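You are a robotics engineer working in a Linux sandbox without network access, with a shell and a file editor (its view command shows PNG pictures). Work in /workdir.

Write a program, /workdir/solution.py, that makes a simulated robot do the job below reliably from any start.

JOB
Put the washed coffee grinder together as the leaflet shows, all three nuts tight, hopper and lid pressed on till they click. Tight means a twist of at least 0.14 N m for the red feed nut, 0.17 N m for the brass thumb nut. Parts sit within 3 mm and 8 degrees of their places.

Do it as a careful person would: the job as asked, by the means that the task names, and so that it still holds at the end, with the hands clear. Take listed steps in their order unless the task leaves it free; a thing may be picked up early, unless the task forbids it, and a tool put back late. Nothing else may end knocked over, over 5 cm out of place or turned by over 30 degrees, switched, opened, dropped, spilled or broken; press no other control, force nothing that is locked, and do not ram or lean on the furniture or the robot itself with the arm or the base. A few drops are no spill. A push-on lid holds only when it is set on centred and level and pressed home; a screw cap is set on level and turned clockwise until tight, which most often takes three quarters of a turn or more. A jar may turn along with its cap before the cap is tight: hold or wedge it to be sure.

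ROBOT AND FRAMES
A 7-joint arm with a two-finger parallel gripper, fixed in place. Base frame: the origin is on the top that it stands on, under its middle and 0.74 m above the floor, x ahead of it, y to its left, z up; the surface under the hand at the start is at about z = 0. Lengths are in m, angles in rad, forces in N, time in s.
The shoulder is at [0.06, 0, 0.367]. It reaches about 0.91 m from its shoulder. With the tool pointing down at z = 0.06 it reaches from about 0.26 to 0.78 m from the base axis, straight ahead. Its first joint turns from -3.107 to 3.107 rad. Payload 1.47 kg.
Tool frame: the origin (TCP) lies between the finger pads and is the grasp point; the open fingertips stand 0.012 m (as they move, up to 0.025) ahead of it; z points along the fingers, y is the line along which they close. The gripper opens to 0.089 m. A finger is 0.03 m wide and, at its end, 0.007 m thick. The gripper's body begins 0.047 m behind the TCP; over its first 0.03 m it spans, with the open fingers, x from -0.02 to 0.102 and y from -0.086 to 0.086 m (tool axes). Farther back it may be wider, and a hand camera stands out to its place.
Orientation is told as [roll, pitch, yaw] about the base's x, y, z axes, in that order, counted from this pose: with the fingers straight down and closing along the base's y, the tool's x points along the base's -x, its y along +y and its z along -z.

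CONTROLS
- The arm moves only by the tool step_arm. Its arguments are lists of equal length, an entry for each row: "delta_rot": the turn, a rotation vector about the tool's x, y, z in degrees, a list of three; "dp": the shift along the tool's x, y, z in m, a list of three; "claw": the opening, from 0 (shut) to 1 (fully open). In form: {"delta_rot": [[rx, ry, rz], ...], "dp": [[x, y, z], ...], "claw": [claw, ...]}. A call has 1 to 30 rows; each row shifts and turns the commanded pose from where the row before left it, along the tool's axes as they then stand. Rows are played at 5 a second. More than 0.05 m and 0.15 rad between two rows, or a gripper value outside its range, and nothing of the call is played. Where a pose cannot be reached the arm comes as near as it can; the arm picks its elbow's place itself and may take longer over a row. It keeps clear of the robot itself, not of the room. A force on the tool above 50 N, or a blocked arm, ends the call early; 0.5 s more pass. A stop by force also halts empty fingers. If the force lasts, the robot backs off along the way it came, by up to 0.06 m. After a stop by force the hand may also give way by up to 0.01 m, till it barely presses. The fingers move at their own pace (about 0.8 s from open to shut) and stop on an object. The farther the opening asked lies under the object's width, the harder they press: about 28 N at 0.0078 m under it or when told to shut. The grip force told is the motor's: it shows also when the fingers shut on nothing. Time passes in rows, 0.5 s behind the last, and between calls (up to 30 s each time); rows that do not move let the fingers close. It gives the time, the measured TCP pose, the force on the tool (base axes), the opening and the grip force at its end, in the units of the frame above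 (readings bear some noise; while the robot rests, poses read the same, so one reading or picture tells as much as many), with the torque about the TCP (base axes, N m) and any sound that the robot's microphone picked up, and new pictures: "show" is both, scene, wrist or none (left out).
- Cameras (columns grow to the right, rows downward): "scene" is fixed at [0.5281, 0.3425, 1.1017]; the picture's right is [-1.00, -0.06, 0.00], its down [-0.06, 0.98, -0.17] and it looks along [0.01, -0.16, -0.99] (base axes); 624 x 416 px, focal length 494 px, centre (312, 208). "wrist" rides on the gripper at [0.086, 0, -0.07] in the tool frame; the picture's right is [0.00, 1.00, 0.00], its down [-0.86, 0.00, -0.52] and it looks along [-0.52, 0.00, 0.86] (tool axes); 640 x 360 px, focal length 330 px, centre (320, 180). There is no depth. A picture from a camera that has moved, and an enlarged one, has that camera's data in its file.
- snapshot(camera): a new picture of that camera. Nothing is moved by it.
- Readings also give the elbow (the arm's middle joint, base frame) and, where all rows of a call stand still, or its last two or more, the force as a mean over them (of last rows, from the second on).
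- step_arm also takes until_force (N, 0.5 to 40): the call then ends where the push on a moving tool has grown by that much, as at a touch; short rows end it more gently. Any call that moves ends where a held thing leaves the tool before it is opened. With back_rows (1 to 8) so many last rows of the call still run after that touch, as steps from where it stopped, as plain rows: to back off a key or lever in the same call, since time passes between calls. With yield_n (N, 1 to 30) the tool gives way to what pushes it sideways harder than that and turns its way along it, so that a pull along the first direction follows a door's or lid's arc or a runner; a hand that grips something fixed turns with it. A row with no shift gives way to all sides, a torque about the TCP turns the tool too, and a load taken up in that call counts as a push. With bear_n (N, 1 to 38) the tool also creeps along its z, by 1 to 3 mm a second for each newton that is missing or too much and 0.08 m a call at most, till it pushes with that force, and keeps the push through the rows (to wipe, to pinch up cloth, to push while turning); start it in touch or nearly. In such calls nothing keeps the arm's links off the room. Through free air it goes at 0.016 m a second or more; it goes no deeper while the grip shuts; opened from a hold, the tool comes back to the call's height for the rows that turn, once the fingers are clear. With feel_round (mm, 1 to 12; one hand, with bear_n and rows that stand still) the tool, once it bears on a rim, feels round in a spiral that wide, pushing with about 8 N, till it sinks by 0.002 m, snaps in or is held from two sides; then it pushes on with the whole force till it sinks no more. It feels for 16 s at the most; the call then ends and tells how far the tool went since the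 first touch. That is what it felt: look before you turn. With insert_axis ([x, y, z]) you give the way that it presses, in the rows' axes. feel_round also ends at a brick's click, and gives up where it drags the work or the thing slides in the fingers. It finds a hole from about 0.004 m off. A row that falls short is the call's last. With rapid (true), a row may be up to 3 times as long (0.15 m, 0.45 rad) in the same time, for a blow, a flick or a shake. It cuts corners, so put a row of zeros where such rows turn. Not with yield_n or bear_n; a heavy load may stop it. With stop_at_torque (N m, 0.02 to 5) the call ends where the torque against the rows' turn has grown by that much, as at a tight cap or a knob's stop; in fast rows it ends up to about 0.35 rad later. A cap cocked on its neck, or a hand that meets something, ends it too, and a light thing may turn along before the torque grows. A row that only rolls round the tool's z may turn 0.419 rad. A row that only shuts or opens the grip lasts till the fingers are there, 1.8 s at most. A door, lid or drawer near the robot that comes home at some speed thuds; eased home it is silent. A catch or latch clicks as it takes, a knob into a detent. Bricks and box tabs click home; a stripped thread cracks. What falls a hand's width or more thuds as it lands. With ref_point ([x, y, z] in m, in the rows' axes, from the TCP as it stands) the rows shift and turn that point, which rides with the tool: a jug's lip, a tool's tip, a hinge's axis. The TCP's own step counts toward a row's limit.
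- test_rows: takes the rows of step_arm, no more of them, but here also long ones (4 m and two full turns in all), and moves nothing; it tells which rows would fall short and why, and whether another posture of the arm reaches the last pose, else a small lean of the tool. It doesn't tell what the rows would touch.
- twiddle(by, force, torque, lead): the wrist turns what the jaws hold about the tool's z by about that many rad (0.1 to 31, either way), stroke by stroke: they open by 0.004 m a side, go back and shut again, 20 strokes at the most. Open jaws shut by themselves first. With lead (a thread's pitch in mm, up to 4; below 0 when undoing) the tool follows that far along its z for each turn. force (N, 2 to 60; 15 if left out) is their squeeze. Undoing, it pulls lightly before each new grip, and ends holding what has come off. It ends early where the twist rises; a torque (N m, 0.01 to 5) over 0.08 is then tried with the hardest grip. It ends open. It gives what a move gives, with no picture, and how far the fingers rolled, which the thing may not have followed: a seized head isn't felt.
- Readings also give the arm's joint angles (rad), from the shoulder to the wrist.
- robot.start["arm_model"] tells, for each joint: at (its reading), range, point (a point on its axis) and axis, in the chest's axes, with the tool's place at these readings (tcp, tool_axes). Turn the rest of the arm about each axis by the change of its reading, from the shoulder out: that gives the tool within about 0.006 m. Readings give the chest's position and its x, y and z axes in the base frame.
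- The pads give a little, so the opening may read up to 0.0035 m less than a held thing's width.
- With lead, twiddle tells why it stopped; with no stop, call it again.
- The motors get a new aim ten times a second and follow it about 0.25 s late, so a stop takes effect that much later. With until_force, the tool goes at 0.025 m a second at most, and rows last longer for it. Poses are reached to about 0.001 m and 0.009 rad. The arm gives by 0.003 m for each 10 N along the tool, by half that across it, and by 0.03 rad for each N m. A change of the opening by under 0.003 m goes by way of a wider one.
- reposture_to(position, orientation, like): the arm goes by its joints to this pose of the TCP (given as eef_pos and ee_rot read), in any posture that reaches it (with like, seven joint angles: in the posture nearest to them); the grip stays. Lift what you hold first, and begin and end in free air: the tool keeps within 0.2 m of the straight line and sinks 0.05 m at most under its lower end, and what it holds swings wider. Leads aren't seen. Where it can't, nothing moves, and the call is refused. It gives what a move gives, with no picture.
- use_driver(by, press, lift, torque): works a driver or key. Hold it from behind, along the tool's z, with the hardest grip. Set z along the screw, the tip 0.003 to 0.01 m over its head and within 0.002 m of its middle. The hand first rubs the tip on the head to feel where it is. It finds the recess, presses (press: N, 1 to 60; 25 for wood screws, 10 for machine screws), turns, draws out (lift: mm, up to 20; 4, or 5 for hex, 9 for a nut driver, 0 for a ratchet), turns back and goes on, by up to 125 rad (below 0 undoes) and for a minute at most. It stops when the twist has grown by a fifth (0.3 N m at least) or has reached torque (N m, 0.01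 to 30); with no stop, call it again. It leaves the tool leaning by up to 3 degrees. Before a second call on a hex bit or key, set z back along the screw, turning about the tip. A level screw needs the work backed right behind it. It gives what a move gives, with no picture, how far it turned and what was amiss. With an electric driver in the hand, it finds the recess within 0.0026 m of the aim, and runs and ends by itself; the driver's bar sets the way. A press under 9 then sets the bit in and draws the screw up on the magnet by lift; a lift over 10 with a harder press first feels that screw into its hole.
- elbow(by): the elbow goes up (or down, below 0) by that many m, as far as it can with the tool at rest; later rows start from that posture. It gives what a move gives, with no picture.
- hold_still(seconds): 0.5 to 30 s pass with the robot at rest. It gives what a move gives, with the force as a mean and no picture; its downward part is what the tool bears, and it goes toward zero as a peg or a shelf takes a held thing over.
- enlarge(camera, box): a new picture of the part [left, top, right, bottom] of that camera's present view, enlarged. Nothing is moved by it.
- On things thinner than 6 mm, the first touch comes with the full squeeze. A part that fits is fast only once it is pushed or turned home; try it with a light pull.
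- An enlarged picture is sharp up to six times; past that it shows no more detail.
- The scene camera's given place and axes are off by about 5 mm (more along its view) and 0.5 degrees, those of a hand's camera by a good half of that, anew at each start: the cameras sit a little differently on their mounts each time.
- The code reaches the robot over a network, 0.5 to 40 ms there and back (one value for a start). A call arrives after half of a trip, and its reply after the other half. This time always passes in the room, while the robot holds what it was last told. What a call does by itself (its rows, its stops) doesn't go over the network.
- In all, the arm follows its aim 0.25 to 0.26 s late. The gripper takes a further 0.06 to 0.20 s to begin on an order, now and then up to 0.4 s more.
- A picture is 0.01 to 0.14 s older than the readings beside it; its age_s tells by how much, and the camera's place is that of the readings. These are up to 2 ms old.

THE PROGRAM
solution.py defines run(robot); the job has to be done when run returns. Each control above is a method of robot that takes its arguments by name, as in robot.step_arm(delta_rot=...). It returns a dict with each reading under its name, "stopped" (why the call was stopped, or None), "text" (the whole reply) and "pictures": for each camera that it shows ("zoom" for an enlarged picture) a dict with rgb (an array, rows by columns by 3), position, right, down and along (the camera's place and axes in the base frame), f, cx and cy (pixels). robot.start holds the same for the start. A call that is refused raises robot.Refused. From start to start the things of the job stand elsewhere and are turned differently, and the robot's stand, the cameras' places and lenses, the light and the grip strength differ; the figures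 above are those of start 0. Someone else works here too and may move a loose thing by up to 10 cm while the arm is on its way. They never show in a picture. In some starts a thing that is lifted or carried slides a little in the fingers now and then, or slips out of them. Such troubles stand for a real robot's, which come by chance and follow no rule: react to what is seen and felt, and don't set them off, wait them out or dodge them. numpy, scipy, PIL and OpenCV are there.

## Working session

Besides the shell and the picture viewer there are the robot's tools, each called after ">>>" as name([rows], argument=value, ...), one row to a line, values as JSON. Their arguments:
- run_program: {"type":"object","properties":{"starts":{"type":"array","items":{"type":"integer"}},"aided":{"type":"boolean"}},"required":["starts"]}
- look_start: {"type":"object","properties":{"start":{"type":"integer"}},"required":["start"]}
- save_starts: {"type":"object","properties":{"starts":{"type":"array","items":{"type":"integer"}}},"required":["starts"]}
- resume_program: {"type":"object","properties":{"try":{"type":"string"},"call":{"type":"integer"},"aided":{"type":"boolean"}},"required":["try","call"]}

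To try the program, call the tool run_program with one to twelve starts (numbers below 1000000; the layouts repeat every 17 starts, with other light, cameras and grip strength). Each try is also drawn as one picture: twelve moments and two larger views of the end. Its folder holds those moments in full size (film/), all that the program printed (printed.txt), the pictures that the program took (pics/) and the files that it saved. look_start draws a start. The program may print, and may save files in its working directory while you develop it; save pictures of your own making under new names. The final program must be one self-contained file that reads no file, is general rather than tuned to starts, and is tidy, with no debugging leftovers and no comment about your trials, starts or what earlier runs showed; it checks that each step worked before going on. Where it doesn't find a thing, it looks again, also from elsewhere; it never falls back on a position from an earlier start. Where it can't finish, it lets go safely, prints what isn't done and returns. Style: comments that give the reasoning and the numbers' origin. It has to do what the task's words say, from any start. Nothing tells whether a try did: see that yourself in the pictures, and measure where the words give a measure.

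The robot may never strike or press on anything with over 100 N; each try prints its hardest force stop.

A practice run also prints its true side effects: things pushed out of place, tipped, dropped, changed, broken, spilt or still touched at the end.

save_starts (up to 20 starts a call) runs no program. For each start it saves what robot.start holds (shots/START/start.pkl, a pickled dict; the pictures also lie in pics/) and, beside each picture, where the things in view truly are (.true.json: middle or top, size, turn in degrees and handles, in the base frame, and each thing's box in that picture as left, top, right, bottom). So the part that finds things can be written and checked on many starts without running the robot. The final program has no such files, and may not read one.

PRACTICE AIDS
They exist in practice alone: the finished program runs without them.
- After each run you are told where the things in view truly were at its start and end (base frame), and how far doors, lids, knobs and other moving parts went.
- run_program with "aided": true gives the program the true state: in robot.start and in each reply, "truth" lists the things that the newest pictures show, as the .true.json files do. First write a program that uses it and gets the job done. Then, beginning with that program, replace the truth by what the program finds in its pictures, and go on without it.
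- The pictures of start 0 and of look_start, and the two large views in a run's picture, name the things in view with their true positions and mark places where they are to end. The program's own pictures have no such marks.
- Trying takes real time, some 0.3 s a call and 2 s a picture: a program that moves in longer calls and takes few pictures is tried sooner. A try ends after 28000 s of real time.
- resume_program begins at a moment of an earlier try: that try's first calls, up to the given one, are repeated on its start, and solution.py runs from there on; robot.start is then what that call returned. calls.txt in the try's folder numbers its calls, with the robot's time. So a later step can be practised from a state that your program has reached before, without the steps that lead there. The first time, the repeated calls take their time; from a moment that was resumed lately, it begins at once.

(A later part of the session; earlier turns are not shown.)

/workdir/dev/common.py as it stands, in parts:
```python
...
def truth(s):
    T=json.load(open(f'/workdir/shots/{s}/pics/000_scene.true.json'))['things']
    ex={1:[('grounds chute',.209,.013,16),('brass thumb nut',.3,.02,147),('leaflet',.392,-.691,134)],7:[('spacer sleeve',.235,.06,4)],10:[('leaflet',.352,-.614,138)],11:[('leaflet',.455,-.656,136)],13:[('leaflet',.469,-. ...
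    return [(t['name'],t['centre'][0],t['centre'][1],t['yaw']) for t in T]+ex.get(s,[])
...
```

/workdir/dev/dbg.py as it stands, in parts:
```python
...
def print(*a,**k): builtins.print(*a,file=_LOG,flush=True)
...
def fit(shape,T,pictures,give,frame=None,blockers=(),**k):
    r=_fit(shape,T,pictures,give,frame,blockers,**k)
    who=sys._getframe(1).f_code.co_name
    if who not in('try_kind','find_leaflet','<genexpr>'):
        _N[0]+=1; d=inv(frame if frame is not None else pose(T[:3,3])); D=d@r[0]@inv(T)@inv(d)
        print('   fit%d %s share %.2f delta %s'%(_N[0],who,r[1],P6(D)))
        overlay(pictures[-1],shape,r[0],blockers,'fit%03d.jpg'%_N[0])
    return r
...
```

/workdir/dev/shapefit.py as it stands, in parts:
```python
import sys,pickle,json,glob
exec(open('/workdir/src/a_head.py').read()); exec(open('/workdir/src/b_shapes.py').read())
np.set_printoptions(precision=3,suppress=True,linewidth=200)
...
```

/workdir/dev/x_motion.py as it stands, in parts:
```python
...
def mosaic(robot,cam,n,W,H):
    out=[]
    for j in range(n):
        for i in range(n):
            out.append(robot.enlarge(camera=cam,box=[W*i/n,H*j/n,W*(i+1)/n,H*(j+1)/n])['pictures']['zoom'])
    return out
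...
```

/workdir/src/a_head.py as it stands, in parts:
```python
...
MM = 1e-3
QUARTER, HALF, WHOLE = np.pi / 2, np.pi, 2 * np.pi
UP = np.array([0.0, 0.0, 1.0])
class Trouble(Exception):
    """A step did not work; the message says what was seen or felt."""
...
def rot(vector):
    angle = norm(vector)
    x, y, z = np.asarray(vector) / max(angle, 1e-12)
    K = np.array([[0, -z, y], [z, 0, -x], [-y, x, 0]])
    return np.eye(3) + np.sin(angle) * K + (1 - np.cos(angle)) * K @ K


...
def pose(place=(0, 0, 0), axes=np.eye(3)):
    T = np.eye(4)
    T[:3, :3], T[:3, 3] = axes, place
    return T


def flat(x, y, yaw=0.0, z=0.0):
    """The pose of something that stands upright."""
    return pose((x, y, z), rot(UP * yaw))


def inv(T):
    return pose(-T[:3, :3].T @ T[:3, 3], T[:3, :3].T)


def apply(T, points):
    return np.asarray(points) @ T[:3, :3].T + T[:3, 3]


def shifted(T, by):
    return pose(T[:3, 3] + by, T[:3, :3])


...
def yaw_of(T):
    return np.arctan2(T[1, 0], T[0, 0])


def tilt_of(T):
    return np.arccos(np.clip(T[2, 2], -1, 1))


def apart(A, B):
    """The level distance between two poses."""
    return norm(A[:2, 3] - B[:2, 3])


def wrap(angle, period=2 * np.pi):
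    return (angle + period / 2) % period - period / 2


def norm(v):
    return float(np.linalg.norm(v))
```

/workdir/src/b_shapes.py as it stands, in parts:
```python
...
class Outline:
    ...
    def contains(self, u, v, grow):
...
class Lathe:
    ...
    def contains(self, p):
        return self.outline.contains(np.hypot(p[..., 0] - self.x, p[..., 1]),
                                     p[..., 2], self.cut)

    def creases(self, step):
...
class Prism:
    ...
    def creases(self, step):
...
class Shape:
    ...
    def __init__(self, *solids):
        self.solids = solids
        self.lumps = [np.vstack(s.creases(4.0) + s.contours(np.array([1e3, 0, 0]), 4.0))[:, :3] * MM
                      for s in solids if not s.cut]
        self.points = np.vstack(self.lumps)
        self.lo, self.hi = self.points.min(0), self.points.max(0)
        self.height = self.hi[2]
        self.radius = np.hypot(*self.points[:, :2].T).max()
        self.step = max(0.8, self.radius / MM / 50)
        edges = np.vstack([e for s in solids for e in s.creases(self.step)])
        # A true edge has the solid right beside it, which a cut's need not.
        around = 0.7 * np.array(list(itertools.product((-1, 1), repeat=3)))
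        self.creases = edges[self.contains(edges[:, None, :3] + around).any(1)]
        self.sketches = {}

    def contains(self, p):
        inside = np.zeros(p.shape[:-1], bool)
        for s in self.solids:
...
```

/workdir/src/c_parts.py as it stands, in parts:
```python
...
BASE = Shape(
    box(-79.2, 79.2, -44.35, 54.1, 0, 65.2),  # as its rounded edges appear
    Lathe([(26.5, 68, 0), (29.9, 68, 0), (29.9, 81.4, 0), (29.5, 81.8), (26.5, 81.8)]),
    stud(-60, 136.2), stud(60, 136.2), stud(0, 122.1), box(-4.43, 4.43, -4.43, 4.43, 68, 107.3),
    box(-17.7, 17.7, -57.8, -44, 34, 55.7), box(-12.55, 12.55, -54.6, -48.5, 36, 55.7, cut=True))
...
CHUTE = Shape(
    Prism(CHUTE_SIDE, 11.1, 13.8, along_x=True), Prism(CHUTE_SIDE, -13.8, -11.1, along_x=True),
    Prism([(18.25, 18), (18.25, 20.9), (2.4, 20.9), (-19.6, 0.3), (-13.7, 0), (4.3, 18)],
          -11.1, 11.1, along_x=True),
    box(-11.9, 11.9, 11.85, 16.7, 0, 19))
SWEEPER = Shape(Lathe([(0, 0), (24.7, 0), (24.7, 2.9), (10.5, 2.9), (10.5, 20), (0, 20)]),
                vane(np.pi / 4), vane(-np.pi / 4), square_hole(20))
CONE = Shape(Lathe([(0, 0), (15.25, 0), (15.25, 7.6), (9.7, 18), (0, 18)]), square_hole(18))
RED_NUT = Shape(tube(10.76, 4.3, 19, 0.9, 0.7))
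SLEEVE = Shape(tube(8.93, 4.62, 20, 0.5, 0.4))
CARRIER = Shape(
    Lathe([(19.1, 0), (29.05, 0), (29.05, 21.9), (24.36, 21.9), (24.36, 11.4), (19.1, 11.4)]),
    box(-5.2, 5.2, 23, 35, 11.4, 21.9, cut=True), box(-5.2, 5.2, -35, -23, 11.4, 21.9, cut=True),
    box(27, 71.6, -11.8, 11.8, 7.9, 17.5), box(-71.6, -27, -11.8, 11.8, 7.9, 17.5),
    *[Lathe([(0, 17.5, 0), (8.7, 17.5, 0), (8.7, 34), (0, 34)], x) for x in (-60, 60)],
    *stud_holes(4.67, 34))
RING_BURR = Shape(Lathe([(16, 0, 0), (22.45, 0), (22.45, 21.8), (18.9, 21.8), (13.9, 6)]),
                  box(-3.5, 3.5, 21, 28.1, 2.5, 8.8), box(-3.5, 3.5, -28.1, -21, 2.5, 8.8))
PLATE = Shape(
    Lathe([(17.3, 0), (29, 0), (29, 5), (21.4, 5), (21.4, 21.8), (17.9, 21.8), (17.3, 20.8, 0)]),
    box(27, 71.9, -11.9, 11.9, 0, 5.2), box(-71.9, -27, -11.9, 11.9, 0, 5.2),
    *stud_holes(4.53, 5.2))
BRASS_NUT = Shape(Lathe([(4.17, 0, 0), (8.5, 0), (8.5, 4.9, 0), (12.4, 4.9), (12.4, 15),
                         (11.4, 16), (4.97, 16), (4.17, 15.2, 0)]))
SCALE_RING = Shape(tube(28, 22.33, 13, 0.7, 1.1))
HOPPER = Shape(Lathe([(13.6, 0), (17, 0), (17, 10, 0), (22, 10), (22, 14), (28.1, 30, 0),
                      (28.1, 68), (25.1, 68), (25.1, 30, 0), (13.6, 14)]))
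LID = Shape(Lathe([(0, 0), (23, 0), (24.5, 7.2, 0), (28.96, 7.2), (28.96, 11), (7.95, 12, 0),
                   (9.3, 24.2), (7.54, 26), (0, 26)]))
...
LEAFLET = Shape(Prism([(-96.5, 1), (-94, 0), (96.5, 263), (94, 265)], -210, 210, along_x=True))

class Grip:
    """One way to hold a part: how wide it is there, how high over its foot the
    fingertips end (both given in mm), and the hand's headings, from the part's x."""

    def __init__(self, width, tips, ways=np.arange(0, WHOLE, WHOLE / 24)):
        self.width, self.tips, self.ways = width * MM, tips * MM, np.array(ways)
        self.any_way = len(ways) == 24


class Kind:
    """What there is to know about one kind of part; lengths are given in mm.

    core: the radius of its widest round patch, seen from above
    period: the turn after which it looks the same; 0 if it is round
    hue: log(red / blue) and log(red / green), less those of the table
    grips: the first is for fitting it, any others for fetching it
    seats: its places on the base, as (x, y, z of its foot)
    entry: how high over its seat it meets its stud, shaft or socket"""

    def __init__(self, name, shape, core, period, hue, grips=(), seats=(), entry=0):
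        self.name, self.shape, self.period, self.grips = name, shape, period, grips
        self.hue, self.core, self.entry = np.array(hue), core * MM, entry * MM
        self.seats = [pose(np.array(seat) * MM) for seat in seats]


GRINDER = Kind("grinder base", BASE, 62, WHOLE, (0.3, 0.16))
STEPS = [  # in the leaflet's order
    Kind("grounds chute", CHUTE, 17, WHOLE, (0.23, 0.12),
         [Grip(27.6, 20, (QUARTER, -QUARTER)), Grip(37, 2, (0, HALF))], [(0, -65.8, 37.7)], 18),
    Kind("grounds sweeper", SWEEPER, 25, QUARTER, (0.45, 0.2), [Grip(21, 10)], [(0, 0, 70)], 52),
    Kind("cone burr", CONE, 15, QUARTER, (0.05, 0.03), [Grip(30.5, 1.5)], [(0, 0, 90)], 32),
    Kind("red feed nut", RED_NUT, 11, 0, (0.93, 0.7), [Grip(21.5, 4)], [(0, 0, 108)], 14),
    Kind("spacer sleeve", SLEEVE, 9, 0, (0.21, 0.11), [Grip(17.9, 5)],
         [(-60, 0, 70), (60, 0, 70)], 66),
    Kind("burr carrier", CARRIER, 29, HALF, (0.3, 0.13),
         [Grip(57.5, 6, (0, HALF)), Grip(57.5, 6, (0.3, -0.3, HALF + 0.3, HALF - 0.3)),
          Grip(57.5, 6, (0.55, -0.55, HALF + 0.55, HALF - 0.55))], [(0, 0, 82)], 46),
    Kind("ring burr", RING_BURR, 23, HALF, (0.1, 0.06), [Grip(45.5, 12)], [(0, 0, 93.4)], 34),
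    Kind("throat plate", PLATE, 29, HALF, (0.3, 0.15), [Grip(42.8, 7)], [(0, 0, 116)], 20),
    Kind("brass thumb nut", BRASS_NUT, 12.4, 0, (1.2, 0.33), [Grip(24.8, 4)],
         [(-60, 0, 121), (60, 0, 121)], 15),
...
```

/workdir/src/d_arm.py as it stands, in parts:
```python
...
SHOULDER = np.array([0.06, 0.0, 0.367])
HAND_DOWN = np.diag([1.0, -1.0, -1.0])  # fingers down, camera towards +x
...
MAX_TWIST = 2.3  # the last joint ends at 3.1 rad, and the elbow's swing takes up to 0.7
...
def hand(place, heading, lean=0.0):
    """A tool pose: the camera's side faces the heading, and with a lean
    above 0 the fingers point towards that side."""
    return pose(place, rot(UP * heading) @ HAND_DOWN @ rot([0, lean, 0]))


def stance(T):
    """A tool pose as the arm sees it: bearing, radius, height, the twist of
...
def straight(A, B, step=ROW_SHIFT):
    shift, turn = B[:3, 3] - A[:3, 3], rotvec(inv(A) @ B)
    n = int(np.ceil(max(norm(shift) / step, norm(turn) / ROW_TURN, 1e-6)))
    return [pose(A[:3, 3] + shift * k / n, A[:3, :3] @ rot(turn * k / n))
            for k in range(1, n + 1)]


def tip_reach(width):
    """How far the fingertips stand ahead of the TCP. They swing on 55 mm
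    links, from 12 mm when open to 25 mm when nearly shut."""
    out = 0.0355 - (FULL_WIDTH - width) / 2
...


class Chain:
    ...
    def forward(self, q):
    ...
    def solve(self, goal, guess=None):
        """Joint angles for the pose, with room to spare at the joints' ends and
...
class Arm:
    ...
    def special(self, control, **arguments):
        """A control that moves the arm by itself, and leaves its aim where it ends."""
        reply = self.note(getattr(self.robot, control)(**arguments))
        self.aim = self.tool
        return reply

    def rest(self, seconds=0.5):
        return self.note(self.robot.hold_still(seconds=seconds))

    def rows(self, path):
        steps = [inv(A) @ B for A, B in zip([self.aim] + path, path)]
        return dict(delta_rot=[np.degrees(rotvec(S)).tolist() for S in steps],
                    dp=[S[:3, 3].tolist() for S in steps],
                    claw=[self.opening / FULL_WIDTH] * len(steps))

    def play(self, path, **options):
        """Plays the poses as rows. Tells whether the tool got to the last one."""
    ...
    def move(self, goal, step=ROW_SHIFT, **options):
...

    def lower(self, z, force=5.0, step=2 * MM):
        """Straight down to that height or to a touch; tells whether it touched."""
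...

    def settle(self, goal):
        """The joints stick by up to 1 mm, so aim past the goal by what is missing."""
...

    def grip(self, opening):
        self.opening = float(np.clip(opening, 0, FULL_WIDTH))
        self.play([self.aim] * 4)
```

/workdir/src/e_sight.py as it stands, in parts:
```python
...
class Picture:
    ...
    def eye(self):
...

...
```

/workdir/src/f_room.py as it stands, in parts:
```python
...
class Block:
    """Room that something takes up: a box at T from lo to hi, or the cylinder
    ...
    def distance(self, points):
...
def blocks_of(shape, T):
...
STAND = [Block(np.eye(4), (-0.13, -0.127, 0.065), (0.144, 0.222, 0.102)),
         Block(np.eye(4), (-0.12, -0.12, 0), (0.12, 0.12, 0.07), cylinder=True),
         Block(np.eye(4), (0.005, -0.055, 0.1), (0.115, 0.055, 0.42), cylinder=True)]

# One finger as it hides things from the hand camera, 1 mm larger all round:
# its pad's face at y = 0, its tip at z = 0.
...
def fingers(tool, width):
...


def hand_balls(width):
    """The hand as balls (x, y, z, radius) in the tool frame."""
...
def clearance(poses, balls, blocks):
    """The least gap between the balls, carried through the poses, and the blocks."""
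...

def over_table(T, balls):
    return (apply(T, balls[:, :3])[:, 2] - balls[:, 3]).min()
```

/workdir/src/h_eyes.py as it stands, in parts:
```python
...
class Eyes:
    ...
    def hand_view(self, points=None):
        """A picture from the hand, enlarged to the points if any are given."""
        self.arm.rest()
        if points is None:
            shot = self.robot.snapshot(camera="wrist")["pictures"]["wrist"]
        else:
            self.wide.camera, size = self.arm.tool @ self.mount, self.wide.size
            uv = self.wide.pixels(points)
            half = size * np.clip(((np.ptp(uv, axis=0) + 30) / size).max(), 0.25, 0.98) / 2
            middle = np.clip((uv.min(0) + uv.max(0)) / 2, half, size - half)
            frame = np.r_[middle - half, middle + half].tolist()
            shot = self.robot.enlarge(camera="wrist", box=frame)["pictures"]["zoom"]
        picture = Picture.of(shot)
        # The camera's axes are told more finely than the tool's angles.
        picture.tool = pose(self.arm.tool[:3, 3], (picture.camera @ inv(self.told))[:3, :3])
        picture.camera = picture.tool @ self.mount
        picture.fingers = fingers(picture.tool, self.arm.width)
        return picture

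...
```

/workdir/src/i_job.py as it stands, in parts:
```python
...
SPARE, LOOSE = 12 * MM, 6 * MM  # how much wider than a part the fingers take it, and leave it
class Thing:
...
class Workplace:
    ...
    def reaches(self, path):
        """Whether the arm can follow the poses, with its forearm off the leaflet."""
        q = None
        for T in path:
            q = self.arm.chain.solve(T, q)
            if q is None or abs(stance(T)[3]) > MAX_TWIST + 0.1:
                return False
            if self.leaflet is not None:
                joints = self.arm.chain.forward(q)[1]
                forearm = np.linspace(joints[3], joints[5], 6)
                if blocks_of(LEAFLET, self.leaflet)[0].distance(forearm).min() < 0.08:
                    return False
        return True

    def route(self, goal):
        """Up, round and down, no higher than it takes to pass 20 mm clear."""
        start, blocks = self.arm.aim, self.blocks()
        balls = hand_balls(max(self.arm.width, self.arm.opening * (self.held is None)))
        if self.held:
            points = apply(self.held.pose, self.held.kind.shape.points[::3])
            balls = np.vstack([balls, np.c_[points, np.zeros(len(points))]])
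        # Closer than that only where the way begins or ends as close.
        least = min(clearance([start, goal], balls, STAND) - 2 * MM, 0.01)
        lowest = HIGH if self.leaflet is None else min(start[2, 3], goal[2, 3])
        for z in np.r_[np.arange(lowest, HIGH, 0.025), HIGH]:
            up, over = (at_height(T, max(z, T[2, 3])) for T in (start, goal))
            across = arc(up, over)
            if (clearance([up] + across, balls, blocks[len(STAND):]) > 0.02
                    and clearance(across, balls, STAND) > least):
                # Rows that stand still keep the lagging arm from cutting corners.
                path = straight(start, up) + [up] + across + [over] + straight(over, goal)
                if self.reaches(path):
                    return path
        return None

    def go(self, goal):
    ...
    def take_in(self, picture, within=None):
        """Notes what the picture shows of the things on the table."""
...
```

```bash
cd /workdir; cat > dev/t_rests.py <<'E'
exec(open('/workdir/dev/common.py').read())
from scipy.spatial import ConvexHull
for k in STEPS:
    s=k.shape; g=np.random.default_rng(0).uniform(s.lo,s.hi,(200000,3)); c=g[s.contains(g/MM)].mean(0)
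    pts=np.vstack([np.vstack(x.creases(1.0))[:,:3] for x in s.solids if not x.cut])*MM
    H=ConvexHull(pts); ups=-H.equations[:,:3]; V=pts[H.vertices]-c
    h=lambda U:(-(U@V.T)).max(-1)
    rng=np.random.default_rng(1); U=rng.normal(size=(1500,3)); U/=np.linalg.norm(U,axis=1,keepdims=True)
    for step in [0.1]*40+[0.04]*30+[0.01]*40:
        C=U[:,None]+step*rng.normal(size=(len(U),8,3))*.6; C[:,0]=U; C/=np.linalg.norm(C,axis=2,keepdims=True)
        U=C[np.arange(len(U)),h(C).argmin(1)]
    th=np.degrees(np.arccos(U[:,2])); az=np.degrees(np.arctan2(U[:,1],U[:,0]))%(np.degrees(k.period) if k.period>2 else 1e-9)
    key=[(int(round(t/4)*4),0 if t<4 or t>176 else int(round(a/15)*15)) for t,a in zip(th,az)]
    import collections
    print(k.name,'com',c*1e3,[(q,'%.0f%%'%(n/15),'%.1f'%np.median(th[[x==q for x in key]])) for q,n in collections.Counter(key).most_common() if n>12])
E
OMP_NUM_THREADS=1 python3 dev/t_rests.py; ls runs/007_start0 runs/006_start0 | head -30; grep -n -i hopper dev/fit_parts.py | head
```

```text
grounds chute com [-0.016  2.147 14.067] [((136, 90), '19%', '134.8'), ((0, 0), '17%', '0.0'), ((84, 270), '15%', '85.1'), ((88, 180), '15%', '90.0'), ((88, 360), '12%', '90.0'), ((180, 0), '8%', '180.0'), ((92, 180), '5%', '90.0'), ((92, 0), '3%', '90.0'), ((88, 0), '3%', '90.0'), ((92, 360), '2%', '90.0')]
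grounds sweeper com [ 0.    -0.035  5.898] [((128, 0), '50%', '129.7'), ((0, 0), '36%', '0.0'), ((180, 0), '13%', '180.0')]
cone burr com [ 0.014 -0.045  7.526] [((120, 0), '59%', '118.1'), ((0, 0), '27%', '0.0'), ((180, 0), '14%', '180.0')]
red feed nut com [ 0.005 -0.027  9.455] [((92, 0), '32%', '90.0'), ((88, 0), '32%', '90.0'), ((180, 0), '19%', '180.0'), ((0, 0), '17%', '0.0')]
spacer sleeve com [ 0.009 -0.025  9.976] [((92, 0), '39%', '90.0'), ((88, 0), '35%', '90.0'), ((0, 0), '13%', '0.0'), ((180, 0), '13%', '180.0')]
burr carrier com [ 0.35  -0.091 12.193] [((0, 0), '36%', '0.0'), ((148, 90), '27%', '149.3'), ((180, 0), '13%', '180.0'), ((92, 75), '5%', '90.0'), ((92, 105), '5%', '90.0'), ((88, 75), '4%', '90.0'), ((88, 105), '4%', '90.0'), ((92, 90), '2%', '90.0'), ((88, 90), '2%', '90.0')]
ring burr com [ 0.032 -0.05   9.75 ] [((0, 0), '30%', '0.0'), ((180, 0), '30%', '180.0'), ((88, 45), '4%', '90.0'), ((92, 45), '4%', '90.0'), ((88, 30), '4%', '90.0'), ((88, 150), '4%', '90.0'), ((88, 135), '4%', '90.0'), ((92, 135), '3%', '90.0'), ((92, 150), '3%', '90.0'), ((92, 30), '3%', '90.0'), ((88, 165), '2%', '90.0'), ((92, 165), '2%', '90.0'), ((92, 15), '2%', '90.0'), ((88, 15), '2%', '90.0'), ((88, 180), '1%', '90.0'), ((88, 0), '1%', '90.0')]
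throat plate com [-0.228 -0.024  5.888] [((0, 0), '40%', '0.0'), ((180, 0), '35%', '180.0'), ((116, 75), '11%', '114.3'), ((116, 105), '10%', '114.3'), ((116, 90), '3%', '114.3')]
brass thumb nut com [ 0.005 -0.038  9.227] [((180, 0), '31%', '180.0'), ((88, 0), '20%', '90.0'), ((52, 0), '19%', '51.4'), ((92, 0), '16%', '90.0'), ((0, 0), '13%', '0.0')]
orange scale ring com [ 0.04  -0.062  6.417] [((180, 0), '42%', '180.0'), ((0, 0), '37%', '0.0'), ((92, 0), '12%', '90.0'), ((88, 0), '10%', '90.0')]
bean hopper com [-0.056  0.    32.538] [((84, 0), '84%', '84.0'), ((180, 0), '11%', '180.0'), ((0, 0), '5%', '0.0')]
grinder lid com [-0.041 -0.062  7.832] [((0, 0), '53%', '0.0'), ((144, 0), '44%', '145.0'), ((180, 0), '3%', '180.0')]
runs/006_start0:
calls.txt
film.png
printed.txt
shots.pkl
solution.py

runs/007_start0:
calls.txt
film.png
log.pkl
printed.txt
solution.py
27:def hopper(p):
45:'bean_hopper':(hopper,dict(ni=13,n=16.5,z0=10,f=20,z1=14,r=27.5,z2=30,h=68,ri=24.7),['z0','z2']),
```

```bash
cd /workdir; python3 - <<'E'
def sub(f,a,b):
    s=open(f).read(); assert a in s,(f,a); open(f,'w').write(s.replace(a,b,1))
f='src/b_shapes.py'
sub(f,'''        self.sketches = {}
''','''        self.sketches = {}
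        grid = np.stack(np.meshgrid(*np.linspace(self.lo, self.hi, 30).T), -1).reshape(-1, 3)
        self.weight = grid[self.contains(grid / MM)].mean(0)  # its centre of gravity
''')
f='src/c_parts.py'
s=open(f).read(); s=s[:s.index('class Grip:')]
s+='''class Grip:
    """One way to hold a part, in mm: how wide it is there, and how high over
    its foot the fingertips end and the pads bear. ways are the hand's
    headings, from the part's x."""

    def __init__(self, width, tips, bears, ways=np.arange(24) * WHOLE / 24):
        self.width, self.tips, self.bears, self.ways = width * MM, tips * MM, bears * MM, ways


class Kind:
    """What there is to know about one kind of part; lengths are given in mm.

    core: the radius of its widest round patch, seen from above
    period: the turn after which it looks the same; 0 if it is round
    hue: log(red / blue) and log(red / green), less those of the table
    grips: the first is for fitting it, any others for fetching it
    seats: its places on the base, as (x, y, z of its foot)
    entry: how high over its seat it meets its stud, shaft or socket
    lies: the other ways in which it can come to rest (those in which its centre
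        of gravity is lowest), in degrees about its x, or about its x and y"""

    def __init__(self, name, shape, core, period, hue, grips=(), seats=(), entry=0, lies=()):
        self.name, self.shape, self.period, self.grips = name, shape, period, grips
        self.hue, self.core, self.entry = np.array(hue), core * MM, entry * MM
        self.seats = [pose(np.array(seat) * MM) for seat in seats]
        self.rests = [set_on(shape, pose(axes=rot(np.radians(np.r_[turn, 0, 0][:3]))), 0)
                      for turn in (0,) + tuple(lies)]


def set_on(shape, T, level):
    """The pose, raised or lowered till the shape touches that level."""
    return shifted(T, UP * (level - apply(T, shape.points)[:, 2].min()))


ACROSS, ALONG = np.array([0, HALF]), np.array([QUARTER, -QUARTER])
ASKEW = np.add.outer(ACROSS, [-0.55, -0.3, 0, 0.3, 0.55]).ravel()  # as far as the arms allow
GRINDER = Kind("grinder base", BASE, 62, WHOLE, (0.3, 0.16))
STEPS = [  # in the leaflet's order
    Kind("grounds chute", CHUTE, 17, WHOLE, (0.23, 0.12),
         [Grip(27.6, 20, 27, ALONG), Grip(37, 2, 16, ACROSS)], [(0, -66, 38)], 18,
         [135, -85, 180, (0, 90), (0, -90)]),
    Kind("grounds sweeper", SWEEPER, 25, QUARTER, (0.45, 0.2),
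         [Grip(21, 10, 18), Grip(49.4, 1.5, 2)], [(0, 0, 70)], 52, [130, 180]),
    Kind("cone burr", CONE, 15, QUARTER, (0.05, 0.03),
         [Grip(30.5, 1.5, 6.5)], [(0, 0, 90)], 32, [118, 180]),
    Kind("red feed nut", RED_NUT, 11, 0, (0.93, 0.7),
         [Grip(21.5, 4, 13)], [(0, 0, 108)], 14, [90]),
    Kind("spacer sleeve", SLEEVE, 9, 0, (0.21, 0.11),
         [Grip(17.9, 5, 14)], [(-60, 0, 70), (60, 0, 70)], 66, [90]),
    Kind("burr carrier", CARRIER, 29, HALF, (0.3, 0.13),
         [Grip(57.5, 6, 15, ASKEW)], [(0, 0, 82)], 46, [149, 180, 90]),
    Kind("ring burr", RING_BURR, 23, HALF, (0.1, 0.06),
         [Grip(45, 12, 19)], [(0, 0, 93.4)], 34, [180, (0, 90)]),
    Kind("throat plate", PLATE, 29, HALF, (0.3, 0.15),
         [Grip(42.8, 7, 16), Grip(58, 1.5, 3, ASKEW)], [(0, 0, 116)], 20, [180, 114]),
    Kind("brass thumb nut", BRASS_NUT, 12.4, 0, (1.2, 0.33),
         [Grip(24.8, 4, 12)], [(-60, 0, 121), (60, 0, 121)], 15, [180, 90, 51]),
    Kind("orange scale ring", SCALE_RING, 28, 0, (0.8, 0.38),
         [Grip(56, 2, 9)], [(0, 0, 121)], 17, [90]),
    Kind("bean hopper", HOPPER, 28, 0, (0.45, 0.21),
         [Grip(56.2, 40, 54)], [(0, 0, 128)], 10, [84, 180]),
    Kind("grinder lid", LID, 29, 0, (0.32, 0.16),
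         [Grip(18.6, 13.5, 23), Grip(57.9, 3, 9)], [(0, 0, 189)], 7, [145, 180])]

'''
open(f,'w').write(s)

f='src/d_arm.py'
sub(f,'''    def rows(self, path):''','''    def can_play(self, path):
        """Asks the robot, which alone knows where it would be in its own way."""
        every = 1 + len(path) // 30
        reply = self.robot.test_rows(**self.rows(path[::-every][::-1]))
        return "would fall short" not in reply

    def rows(self, path):''')
sub(f,'''                self.aim = self.tool
                return False''','''                self.aim = self.tool
                if "left the tool" in (reply["stopped"] or ""):
                    raise Trouble("the part has slipped out of the fingers")
                return False''')
sub(f,'''    def grip(self, opening):''','''    def unwind(self, joint):
        """Rolls the hand till the last joint is back at that angle."""
        by = joint - self.joints[6]
        rows = int(abs(by) / 0.4) + 1
        self.play([self.aim @ flat(0, 0, by * k / rows) for k in range(1, rows + 1)])

    def grip(self, opening):''')

f='src/f_room.py'
sub(f,'''# One finger as it hides''','''# Any loose part may have been moved unseen, so the hand travels over the tallest.
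CLUTTER = Block(np.eye(4), (-2, -2, 0), (2, 2, HOPPER.height))

# One finger as it hides''')
s=open(f).read(); s=s[:s.index('def over_table')].rstrip()+'\n\n'; open(f,'w').write(s)

f='src/i_job.py'
sub(f,'''        """Whether the arm can follow the poses, with its forearm off the leaflet."""
        q = None
        for T in path:
            q = self.arm.chain.solve(T, q)
            if q is None or abs(stance(T)[3]) > MAX_TWIST + 0.1:
                return False
            if self.leaflet is not None:
                joints = self.arm.chain.forward(q)[1]
                forearm = np.linspace(joints[3], joints[5], 6)
                if blocks_of(LEAFLET, self.leaflet)[0].distance(forearm).min() < 0.08:
                    return False
        return True
''','''        """Whether the arm can follow the poses, with its forearm and wrist clear
        of everything. They are some 50 mm in radius, and the elbow may swing."""
        q, forearms = None, []
        for T in path:
            q = self.arm.chain.solve(T, q)
            if q is None or abs(stance(T)[3]) > MAX_TWIST + 0.3:
                return False
            joints = self.arm.chain.forward(q)[1]
            forearms.append(np.linspace(joints[3], joints[5], 6))
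        forearms = np.vstack(forearms)
        return forearms[:, 2].min() > 0.08 and all(
            block.distance(forearms).min() > 0.08 for block in self.blocks()[len(STAND):])
''')
sub(f,"blocks[len(STAND):]) > 0.02\n","blocks[len(STAND):] + [CLUTTER]) > 0.02\n")
sub('src/h_eyes.py',"0.25, 0.98","0.2, 0.98")
E
cat > src/j_build.py <<'E'

# ----------------------------------------------------------------- taking

HOVER = 0.092  # lifts a part 20 mm over the tallest other one
LEANS = np.arange(-7, 12) / 10


def grasp_on(thing, grip, way, lean):
    """The tool pose at which the fingers close on the part, and the part as it
    will then lie in them; None if they cannot hold it that way."""
    shape, T = thing.kind.shape, thing.pose
    closing = T[:3, :3] @ [np.sin(way), -np.cos(way), 0]
    if abs(closing[2]) > 0.55:
        return None
    R = hand((0, 0, 0), np.arctan2(closing[1], closing[0]) + QUARTER, lean)[:3, :3]
    # The fingers' lowest edge goes below the spot where the pads bear.
    spot = apply(T, (0, 0, grip.bears))
    floor = apply(T, shape.points)[:, 2].min()
    below = grip.bears - grip.tips if stands(T) else min(8 * MM, spot[2] - floor - 1.5 * MM)
    # Leaning, that edge is a corner, and the spot lies on the pad's diagonal.
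    sine, cosine = abs(np.sin(lean)), np.cos(lean)
    inward = min(15 * MM, below / (sine + cosine)) if lean else 0
    back = (below - inward * sine) / cosine
    on_pad = np.array([np.sign(lean) * (inward - 15 * MM), 0, tip_reach(grip.width) - back])
    grasp = pose(spot - R @ on_pad, R)
    # The pads square the part up as they close.
    square = pose(spot) @ pose(axes=rot(np.cross(closing, R[:, 1]))) @ pose(-spot)
    return grasp, Thing(thing.kind, inv(grasp) @ square @ T, grip)


def in_the_way(held, lean):
    """Whether some other bit of the part meets the hand as that comes down."""
    points, grip = apply(held.pose, held.kind.shape.points), held.grip
    body = hand_balls(grip.width)
    body = body[body[:, 3] > 12 * MM]
    for drop in (0, 0.01, 0.025):
        x, y, z = (points - drop * np.array([np.sin(lean), 0, -np.cos(lean)])).T
        between = (np.abs(x) < 15.5 * MM) & (z < tip_reach(grip.width))
        # The links close in 45 mm behind the fingertips.
        if (between & ((np.abs(y) > grip.width / 2 + 1.5 * MM) | (z < -0.025))).any():
            return True
    return (np.linalg.norm(points[:, None] - body[:, :3], axis=2) < body[:, 3]).any()


def landings(held):
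    """The leans of the hand at which it can set the part on the table, best
    first, as (the tilt in which the part comes to rest, its topple, lean)."""
    shape = held.kind.shape
    axis = held.pose[:3, 2]
    leans = wrap(np.arctan2(axis[0], -axis[2]) + np.arange(-90, 90) * WHOLE / 180)
    ups = np.c_[np.sin(leans), 0 * leans, -np.cos(leans)]
    lowest = (ups @ apply(held.pose, shape.points).T).min(1)
    height = ups @ apply(held.pose, shape.weight) - lowest
    # Let go, it turns about the closing line till its weight is lowest.
    rest = np.arange(180)
    for _ in range(90):
        beside = (rest[:, None] + [0, -1, 1, -2, 2]) % 180
        rest = beside[np.arange(180), height[beside].argmin(1)]
    tilt = np.arccos(np.clip(ups @ axis, -1, 1))[rest]
    if held.kind.shape in REVERSIBLE:
        tilt = np.minimum(tilt, HALF - tilt)
    balls = hand_balls(held.grip.width + SPARE)
    room = (ups @ balls[:, :3].T - balls[:, 3] - 4 * MM * (balls[:, 3] > 0)).min(1) - lowest
    # Not within 10 degrees of toppling the other way.
    sure = (rest == np.roll(rest, 5)) & (rest == np.roll(rest, -5))
    return sorted((round(tilt[k], 1), abs(wrap(leans[k] - leans[rest[k]])), leans[k])
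                  for k in np.flatnonzero(sure & (room > 0.5 * MM) & (np.abs(leans) < 1.25)))


class Handling(Workplace):
    """Takes parts up and sets them down."""

    def grasps(self, thing, seat):
        """Grasps that have room, as (tool pose, part in hand, prospect). First
        come those from which the part can go on its seat (prospect -1), then
        those that can set it down most nearly upright (prospect: its tilt then)."""
        kind, blocks, ranked = thing.kind, self.blocks(but=thing), {}
        upright = stands(thing.pose)
        for (n, grip), lean in itertools.product(enumerate(kind.grips), LEANS):
            for way in grip.ways:
                found = grasp_on(thing, grip, way, lean)
                if found is None or abs(stance(found[0])[3]) > MAX_TWIST:
                    continue
                askew = round(abs(np.sin(way - grip.ways[0] * 0)) * (kind.shape is CARRIER), 1) if upright \
                    else round(abs((thing.pose[:3, :3] @ [np.sin(way), -np.cos(way), 0])[2]), 1)
                rank = [0, abs(lean) + askew + n]
                if not upright:
                    tilt, topple, _ = (landings(found[1]) + [(HALF, HALF, 0)])[0]
                    rank = [tilt, 4 * topple + 8 * askew + abs(lean)]
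                ranked.setdefault((rank[0], round(rank[1], 1)), []).append(found + (lean,))
                if upright and n == 0 and abs(lean) < 0.65:
                    ranked.setdefault((-1, round(rank[1], 1)), []).append(found + (lean,))
        for (prospect, _), group in sorted(ranked.items()):
            options = []
            for grasp, held, lean in group:
                balls = hand_balls(held.grip.width + SPARE)
                body = balls[balls[:, 3] > 0]
                gap = clearance(straight(shifted(grasp, HOVER * UP), grasp, 0.012), balls, blocks)
                if gap > 3 * MM and (apply(grasp, body[:, :3])[:, 2] - body[:, 3]).min() > 4 * MM:
                    options.append((abs(stance(grasp)[3]) * MM - min(gap, 0.015), grasp, held, lean))
            for _, grasp, held, lean in sorted(options, key=lambda option: option[0]):
                if (self.reaches([grasp, shifted(grasp, HOVER * UP)]) and not in_the_way(held, lean)
                        and (prospect >= 0 or self.best_placing(held, seat) is not None)):
                    yield grasp, held, prospect

    def best_grasp(self, thing, seat):
        for grasp, held, prospect in itertools.islice(self.grasps(thing, seat), 40):
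            hover = shifted(grasp, HOVER * UP)
            route = self.route(hover)
            if route and self.arm.can_play(route + straight(hover, grasp)):
                return grasp, held, prospect
        raise Trouble("the hand cannot get at the %s" % thing.kind.name)

    def measure(self, thing):
        """The standing part's pose from a close picture; tells whether it is there."""
        shape, T = thing.kind.shape, thing.pose
        picture = self.eyes.hand_view(apply(T, shape.points))
        give = [2 * MM, 2 * MM, 0, 0, 0, 0.15 * (thing.kind.period > 0)]
        T = fit(shape, T, [picture], give, blockers=picture.fingers, reach=2.5 * MM)[0]
        # A square hole or a lug is too small to be sure of from afar.
        turns = np.arange(0, thing.kind.period, 0.2) if shape in (SWEEPER, CONE, RING_BURR) else [0]
        T, share, _ = max((fit(shape, T @ flat(0, 0, turn), [picture], give, None, picture.fingers, MM)
                           for turn in turns), key=lambda result: result[1])
        thing.pose = T
        return share > 0.5

    def pick(self, thing, seat):
        """Takes the part up. Tells whether this grip will do for fitting it."""
        kind, arm = thing.kind, self.arm
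        for _ in range(5):
            grasp, held, prospect = self.best_grasp(thing, seat)
            arm.opening = held.grip.width + SPARE
            self.go(shifted(grasp, HOVER * UP))
            if not stands(thing.pose):
                break
            before = thing.pose
            self.take_in(self.eyes.hand_view(), within=(before, 0.16))
            if apart(thing.pose, before) > 0.01:
                continue
            if not self.measure(thing):
                self.loose.remove(thing)
                raise Trouble("the %s is no longer where it was" % kind.name)
            # The same grasp again, on the part as it really stands.
            turn = wrap(yaw_of(thing.pose) - yaw_of(before), kind.period) if kind.period else 0
            follows = turn * (len(held.grip.ways) < 24)
            grasp = pose(thing.pose[:3, 3]) @ flat(0, 0, follows) @ pose(-before[:3, 3]) @ grasp
            held.pose = inv(grasp) @ thing.pose
            down = straight(shifted(grasp, HOVER * UP), grasp, 0.012)
            if (clearance(down, hand_balls(arm.opening), self.blocks(but=thing)) > 2 * MM
                    and abs(follows) < 0.15
                    and (prospect >= 0 or self.best_placing(held, seat) is not None)):
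                break
        else:
            raise Trouble("the %s keeps turning up elsewhere" % kind.name)
        arm.move(shifted(grasp, HOVER * UP))
        if arm.lower(grasp[2, 3] + 3 * MM, force=6, step=5 * MM):
            raise Trouble("the fingers met something on the way down to the %s" % kind.name)
        arm.move(grasp)
        arm.settle(grasp)
        self.loose.remove(thing)
        self.held = held
        held.pose = shifted(held.pose, (inv(arm.tool) @ grasp)[:3, 3] * [1, 0, 1])
        arm.grip(held.grip.width - 0.012)
        self.feel_grip()
        arm.move(shifted(grasp, HOVER * UP), step=0.02)
        self.feel_grip()
        return prospect < 0

    def holds(self):
        # The pads give by up to 3.5 mm.
        return -5 * MM < self.arm.width - self.held.grip.width < 3 * MM

    def feel_grip(self):
        if not self.holds():
            raise Trouble("the fingers do not hold the %s" % self.held.kind.name)

    def look_in_hand(self):
        """Measures how the part lies in the fingers."""
        self.feel_grip()
        held = self.held
        picture = self.eyes.hand_view(apply(self.arm.tool @ held.pose, held.kind.shape.points))
        give = [1.5 * MM, 0.3 * MM, 0.4 * MM, 0.005, 0.01, 0.05 * (held.kind.period > 0)]
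        frame = picture.tool @ pose((0, 0, 0.018))
        T, share, _ = fit(held.kind.shape, picture.tool @ held.pose, [picture], give, frame,
                          picture.fingers)
        held.pose = inv(picture.tool) @ T
        if share < 0.45:
            raise Trouble("the %s does not lie in the fingers as it did" % held.kind.name)

    def release(self, by=LOOSE):
        self.arm.grip(self.held.grip.width + by)
        thing, self.held = self.held, None
        return thing

    def landing_poses(self):
        """Tool poses that set the held part on a free spot, best first, each
        with the part as it then rests, if that can be told."""
        held, blocks = self.held, self.blocks()
        shape, balls = held.kind.shape, hand_balls(held.grip.width + SPARE)
        room = np.min([b.distance(self.ground + UP * min(0.066, b.frame[2, 3])) for b in blocks], 0)
        radius = np.hypot(*(self.ground - SHOULDER)[:, :2].T)
        cost = (0.15 * np.linalg.norm(self.ground - self.arm.tool[:3, 3], axis=1)
                - np.minimum(room - shape.radius, 0.07) + np.maximum(np.abs(radius - 0.46) - 0.16, 0))
        spots = []
        for spot in self.ground[np.argsort(cost)][(room > shape.radius + 0.015)[np.argsort(cost)]]:
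            if len(spots) < 20 and all(norm(spot - other) > 0.05 for other in spots):
                spots.append(spot)
        options = landings(held)
        for tilt, topple, lean in options[:1] + options[2::3]:
            for spot, twist in itertools.product(spots, (0, 0.8, -0.8, 1.5, -1.5, 2.2, -2.2)):
                T = hand((0, 0, 0), stance(pose(spot, HAND_DOWN))[0] + twist, lean) @ held.pose
                T = set_on(shape, shifted(T, spot - apply(T, shape.weight)), self.base[2, 3])
                goal = T @ inv(held.pose)
                over = shifted(goal, 0.03 * UP)
                if clearance([goal, over], balls, blocks) > 8 * MM and self.reaches([goal]):
                    yield goal, Thing(held.kind, T) if topple < 0.05 else None

    def set_down(self, seat):
        """Sets the held part down as nearly upright as the hand can, and so that
        the next grasp gets further with it. Tells whether it stays as it was set."""
        arm, shape = self.arm, self.held.kind.shape
        for n, (goal, thing) in enumerate(itertools.islice(self.landing_poses(), 60)):
            if thing is not None and n < 25:
                prospect = next(self.grasps(thing, seat), (0, 0, HALF))[2]
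                if prospect > tilt_of(thing.pose) - 0.3:
                    continue
            route = self.route(shifted(goal, 0.03 * UP))
            if route and arm.can_play(route + [goal]):
                break
        else:
            raise Trouble("no free spot for the %s" % self.held.kind.name)
        self.go(shifted(goal, 0.03 * UP))
        self.feel_grip()
        arm.lower(goal[2, 3] - 4 * MM, force=4)
        held = self.release(SPARE)
        held.pose = arm.tool @ held.pose
        if thing is not None and stands(thing.pose):
            held.pose = flat(*held.pose[:2, 3], yaw_of(held.pose), self.base[2, 3])
        self.loose.append(held)
        arm.move(shifted(arm.aim, HOVER * UP), step=0.02)
        return held

    # ---- fitting

    def best_placing(self, held, seat):
        """Of the turns that the part may have on its seat, the one that leaves
        the hand the most room, as a pose on the base; None if none does."""
        kind, options = held.kind, []
        balls, blocks = hand_balls(held.grip.width + LOOSE), self.blocks()
        for turn in np.arange(0, WHOLE - 1e-6, kind.period or WHOLE / 24):
            place = seat @ flat(0, 0, turn)
            goal = self.base @ place @ inv(held.pose)
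            path = straight(goal, shifted(goal, UP * (kind.entry + 0.025)), 0.015) + [goal]
            gap, twist = clearance(path, balls, blocks), abs(stance(goal)[3])
            if gap > 0.5 * MM and twist < MAX_TWIST:
                options.append((twist * MM - min(gap, 0.008), place, path[-2:]))
        options.sort(key=lambda option: option[0])
        return next((place for _, place, path in options if self.reaches(path)), None)


def stands(T):
    return tilt_of(T) < 0.1

E
sed -i 's/^ACROSS, ALONG = /REVERSIBLE = (RED_NUT, SLEEVE, SCALE_RING)  # alike at both ends\nACROSS, ALONG = /' src/c_parts.py
cat > dev/t_plan.py <<'E'
import sys; exec(open('/workdir/dev/common.py').read())
for f in ('f_room','h_eyes','i_job','j_build'): exec(open(f'/workdir/src/{f}.py').read())
class R: pass
def world(s):
    r=R(); r.start=pickle.load(open(f'/workdir/shots/{s}/start.pkl','rb')); j=Handling(r)
    tr=truth(s)
    for t in json.load(open(f'/workdir/shots/{s}/pics/000_wrist.true.json'))['things']:
        if not any(n==t['name'] and np.hypot(x-t['centre'][0],y-t['centre'][1])<.03 for n,x,y,_ in tr): tr.append((t['name'],t['centre'][0],t['centre'][1],t['yaw']))
    for n,x,y,yaw in tr:
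        T=flat(x,y,np.radians(yaw))
        if n=='leaflet': j.leaflet=T
        elif n=='grinder base': j.base=T@flat(0,.0015)
        else: j.loose.append(Thing([k for k in STEPS if k.name==n][0],T))
    return j
if __name__=='__main__':
  for s in map(int,sys.argv[1:]):
    j=world(s); out=[]; t0=time.time(); n=len(j.loose)
    for kind in STEPS:
        for seat in kind.seats:
            ts=[t for t in j.loose if t.kind is kind]
            if ts:
                t=ts[0]; rr=stance(t.pose@pose(axes=HAND_DOWN))[1]
                r=next(j.grasps(t,seat),None)
                if r is None: out.append('FAIL '+kind.name+'(r%.2f)'%rr)
                elif r[2]>=0 or stance(r[0])[5]**2>1e-4: out.append('%s%s(r%.2f lean %.1f tw %.1f)'%('RELAY '*(r[2]>=0),kind.name.split()[-1],rr,stance(r[0])[5],stance(r[0])[3]))
                j.loose.remove(t)
            j.fitted.append(Thing(kind,seat))
    print(s,'%.0fs'%(time.time()-t0),', '.join(out),flush=True)
E
export OMP_NUM_THREADS=1; (python3 dev/t_plan.py 0 1 2 3 4 5 6 7 8 > /tmp/o1 2>&1 &  python3 dev/t_plan.py 9 10 11 12 13 14 15 16 > /tmp/o2 2>&1; wait); cat /tmp/o1 /tmp/o2
```

```text
0 9s RELAY chute(r0.35 lean 0.0 tw -1.1), burr(r0.78 lean 0.4 tw 0.1), nut(r0.20 lean -0.2 tw 0.1), nut(r0.15 lean -0.3 tw 0.1)
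1 6s RELAY chute(r0.15 lean -0.6 tw -1.4), burr(r0.78 lean 0.4 tw 0.1)
2 7s burr(r0.74 lean 0.2 tw 0.0), plate(r0.78 lean 0.4 tw -0.1), lid(r0.22 lean -0.1 tw -0.9)
3 10s nut(r0.79 lean 0.4 tw -0.0), burr(r0.82 lean 0.6 tw -0.1)
4 6s RELAY chute(r0.27 lean 0.0 tw 0.3), sleeve(r0.13 lean -0.6 tw 1.0)
5 9s RELAY chute(r0.27 lean 0.0 tw 1.4), sweeper(r0.73 lean 0.1 tw -0.0), nut(r0.81 lean 0.5 tw -0.0), burr(r0.77 lean 0.3 tw -0.1), nut(r0.20 lean -0.2 tw -0.7)
6 10s nut(r0.80 lean 0.4 tw -0.1), carrier(r0.77 lean 0.3 tw -0.1), plate(r0.76 lean 0.3 tw -0.1), nut(r0.20 lean -0.2 tw -0.1)
7 12s chute(r0.22 lean -0.1 tw -1.3), burr(r0.77 lean 0.3 tw 0.0), sleeve(r0.18 lean -0.2 tw 0.0), burr(r0.82 lean 0.5 tw -0.1)
8 11s RELAY chute(r0.28 lean 0.0 tw -0.2), sleeve(r0.19 lean -0.2 tw 0.1), burr(r0.80 lean 0.5 tw 0.0)
9 6s burr(r0.77 lean 0.3 tw 0.1), ring(r0.21 lean -0.2 tw -0.1)
10 15s RELAY chute(r0.21 lean -0.2 tw -1.0), nut(r0.76 lean 0.3 tw 0.0), RELAY burr(r0.83 lean 0.7 tw 0.0), nut(r0.19 lean -0.2 tw 0.7), lid(r0.21 lean -0.1 tw -0.1)
11 14s chute(r0.15 lean -0.5 tw 0.5), RELAY sweeper(r0.83 lean 0.7 tw 0.1), carrier(r0.79 lean 0.6 tw -0.7), burr(r0.72 lean 0.1 tw 0.0)
12 9s FAIL orange scale ring(r0.14), FAIL grinder lid(r0.20)
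13 15s nut(r0.83 lean 0.6 tw -0.0), burr(r0.83 lean 0.6 tw -0.1), hopper(r0.19 lean -0.2 tw -0.1)
14 9s sweeper(r0.74 lean 0.2 tw -0.1), nut(r0.80 lean 0.5 tw 0.1), hopper(r0.18 lean -0.2 tw -0.6), lid(r0.22 lean -0.1 tw -0.0)
15 11s RELAY chute(r0.37 lean -0.1 tw 0.7), burr(r0.75 lean 0.2 tw -0.0), burr(r0.77 lean 0.3 tw -0.1), nut(r0.21 lean -0.1 tw -0.3), lid(r0.15 lean -0.3 tw 0.1)
16 13s chute(r0.34 lean 0.5 tw -0.8), sleeve(r0.74 lean 0.2 tw -0.1), burr(r0.82 lean 0.6 tw -0.1), lid(r0.17 lean -0.3 tw 0.1)
```

```bash
cd /workdir; cat > /tmp/t.py <<'E'
import sys; sys.argv=['x']; __name__='y'
exec(open('/workdir/dev/t_plan.py').read())
j=world(12)
print(j.base[:3,3],np.degrees(yaw_of(j.base)))
for t in j.loose: print(t.kind.name,t.pose[:2,3])
m,_=mosaic(12); Image.fromarray(m.rgb[:1000,700:]).save('/tmp/a.png')
for name in ('orange scale ring','grinder lid'):
  t=[t for t in j.loose if t.kind.name==name][0]
  r=next(j.grasps(t,t.kind.seats[0]),None); print(name,'at start',r and (stance(r[0]),r[2]))
E
OMP_NUM_THREADS=1 python3 /tmp/t.py
```

```text
[ 0.376 -0.12   0.   ] -48.00000000000001
grounds sweeper [ 0.268 -0.224]
cone burr [ 0.666 -0.356]
spacer sleeve [ 0.439 -0.01 ]
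spacer sleeve [0.413 0.035]
burr carrier [ 0.593 -0.178]
ring burr [ 0.716 -0.255]
throat plate [ 0.521 -0.311]
orange scale ring [ 0.171 -0.078]
grounds chute [0.363 0.101]
red feed nut [ 0.5   -0.115]
brass thumb nut [0.312 0.132]
brass thumb nut [ 0.285 -0.038]
bean hopper [0.313 0.034]
grinder lid [0.169 0.167]
orange scale ring at start None
grinder lid at start None
```

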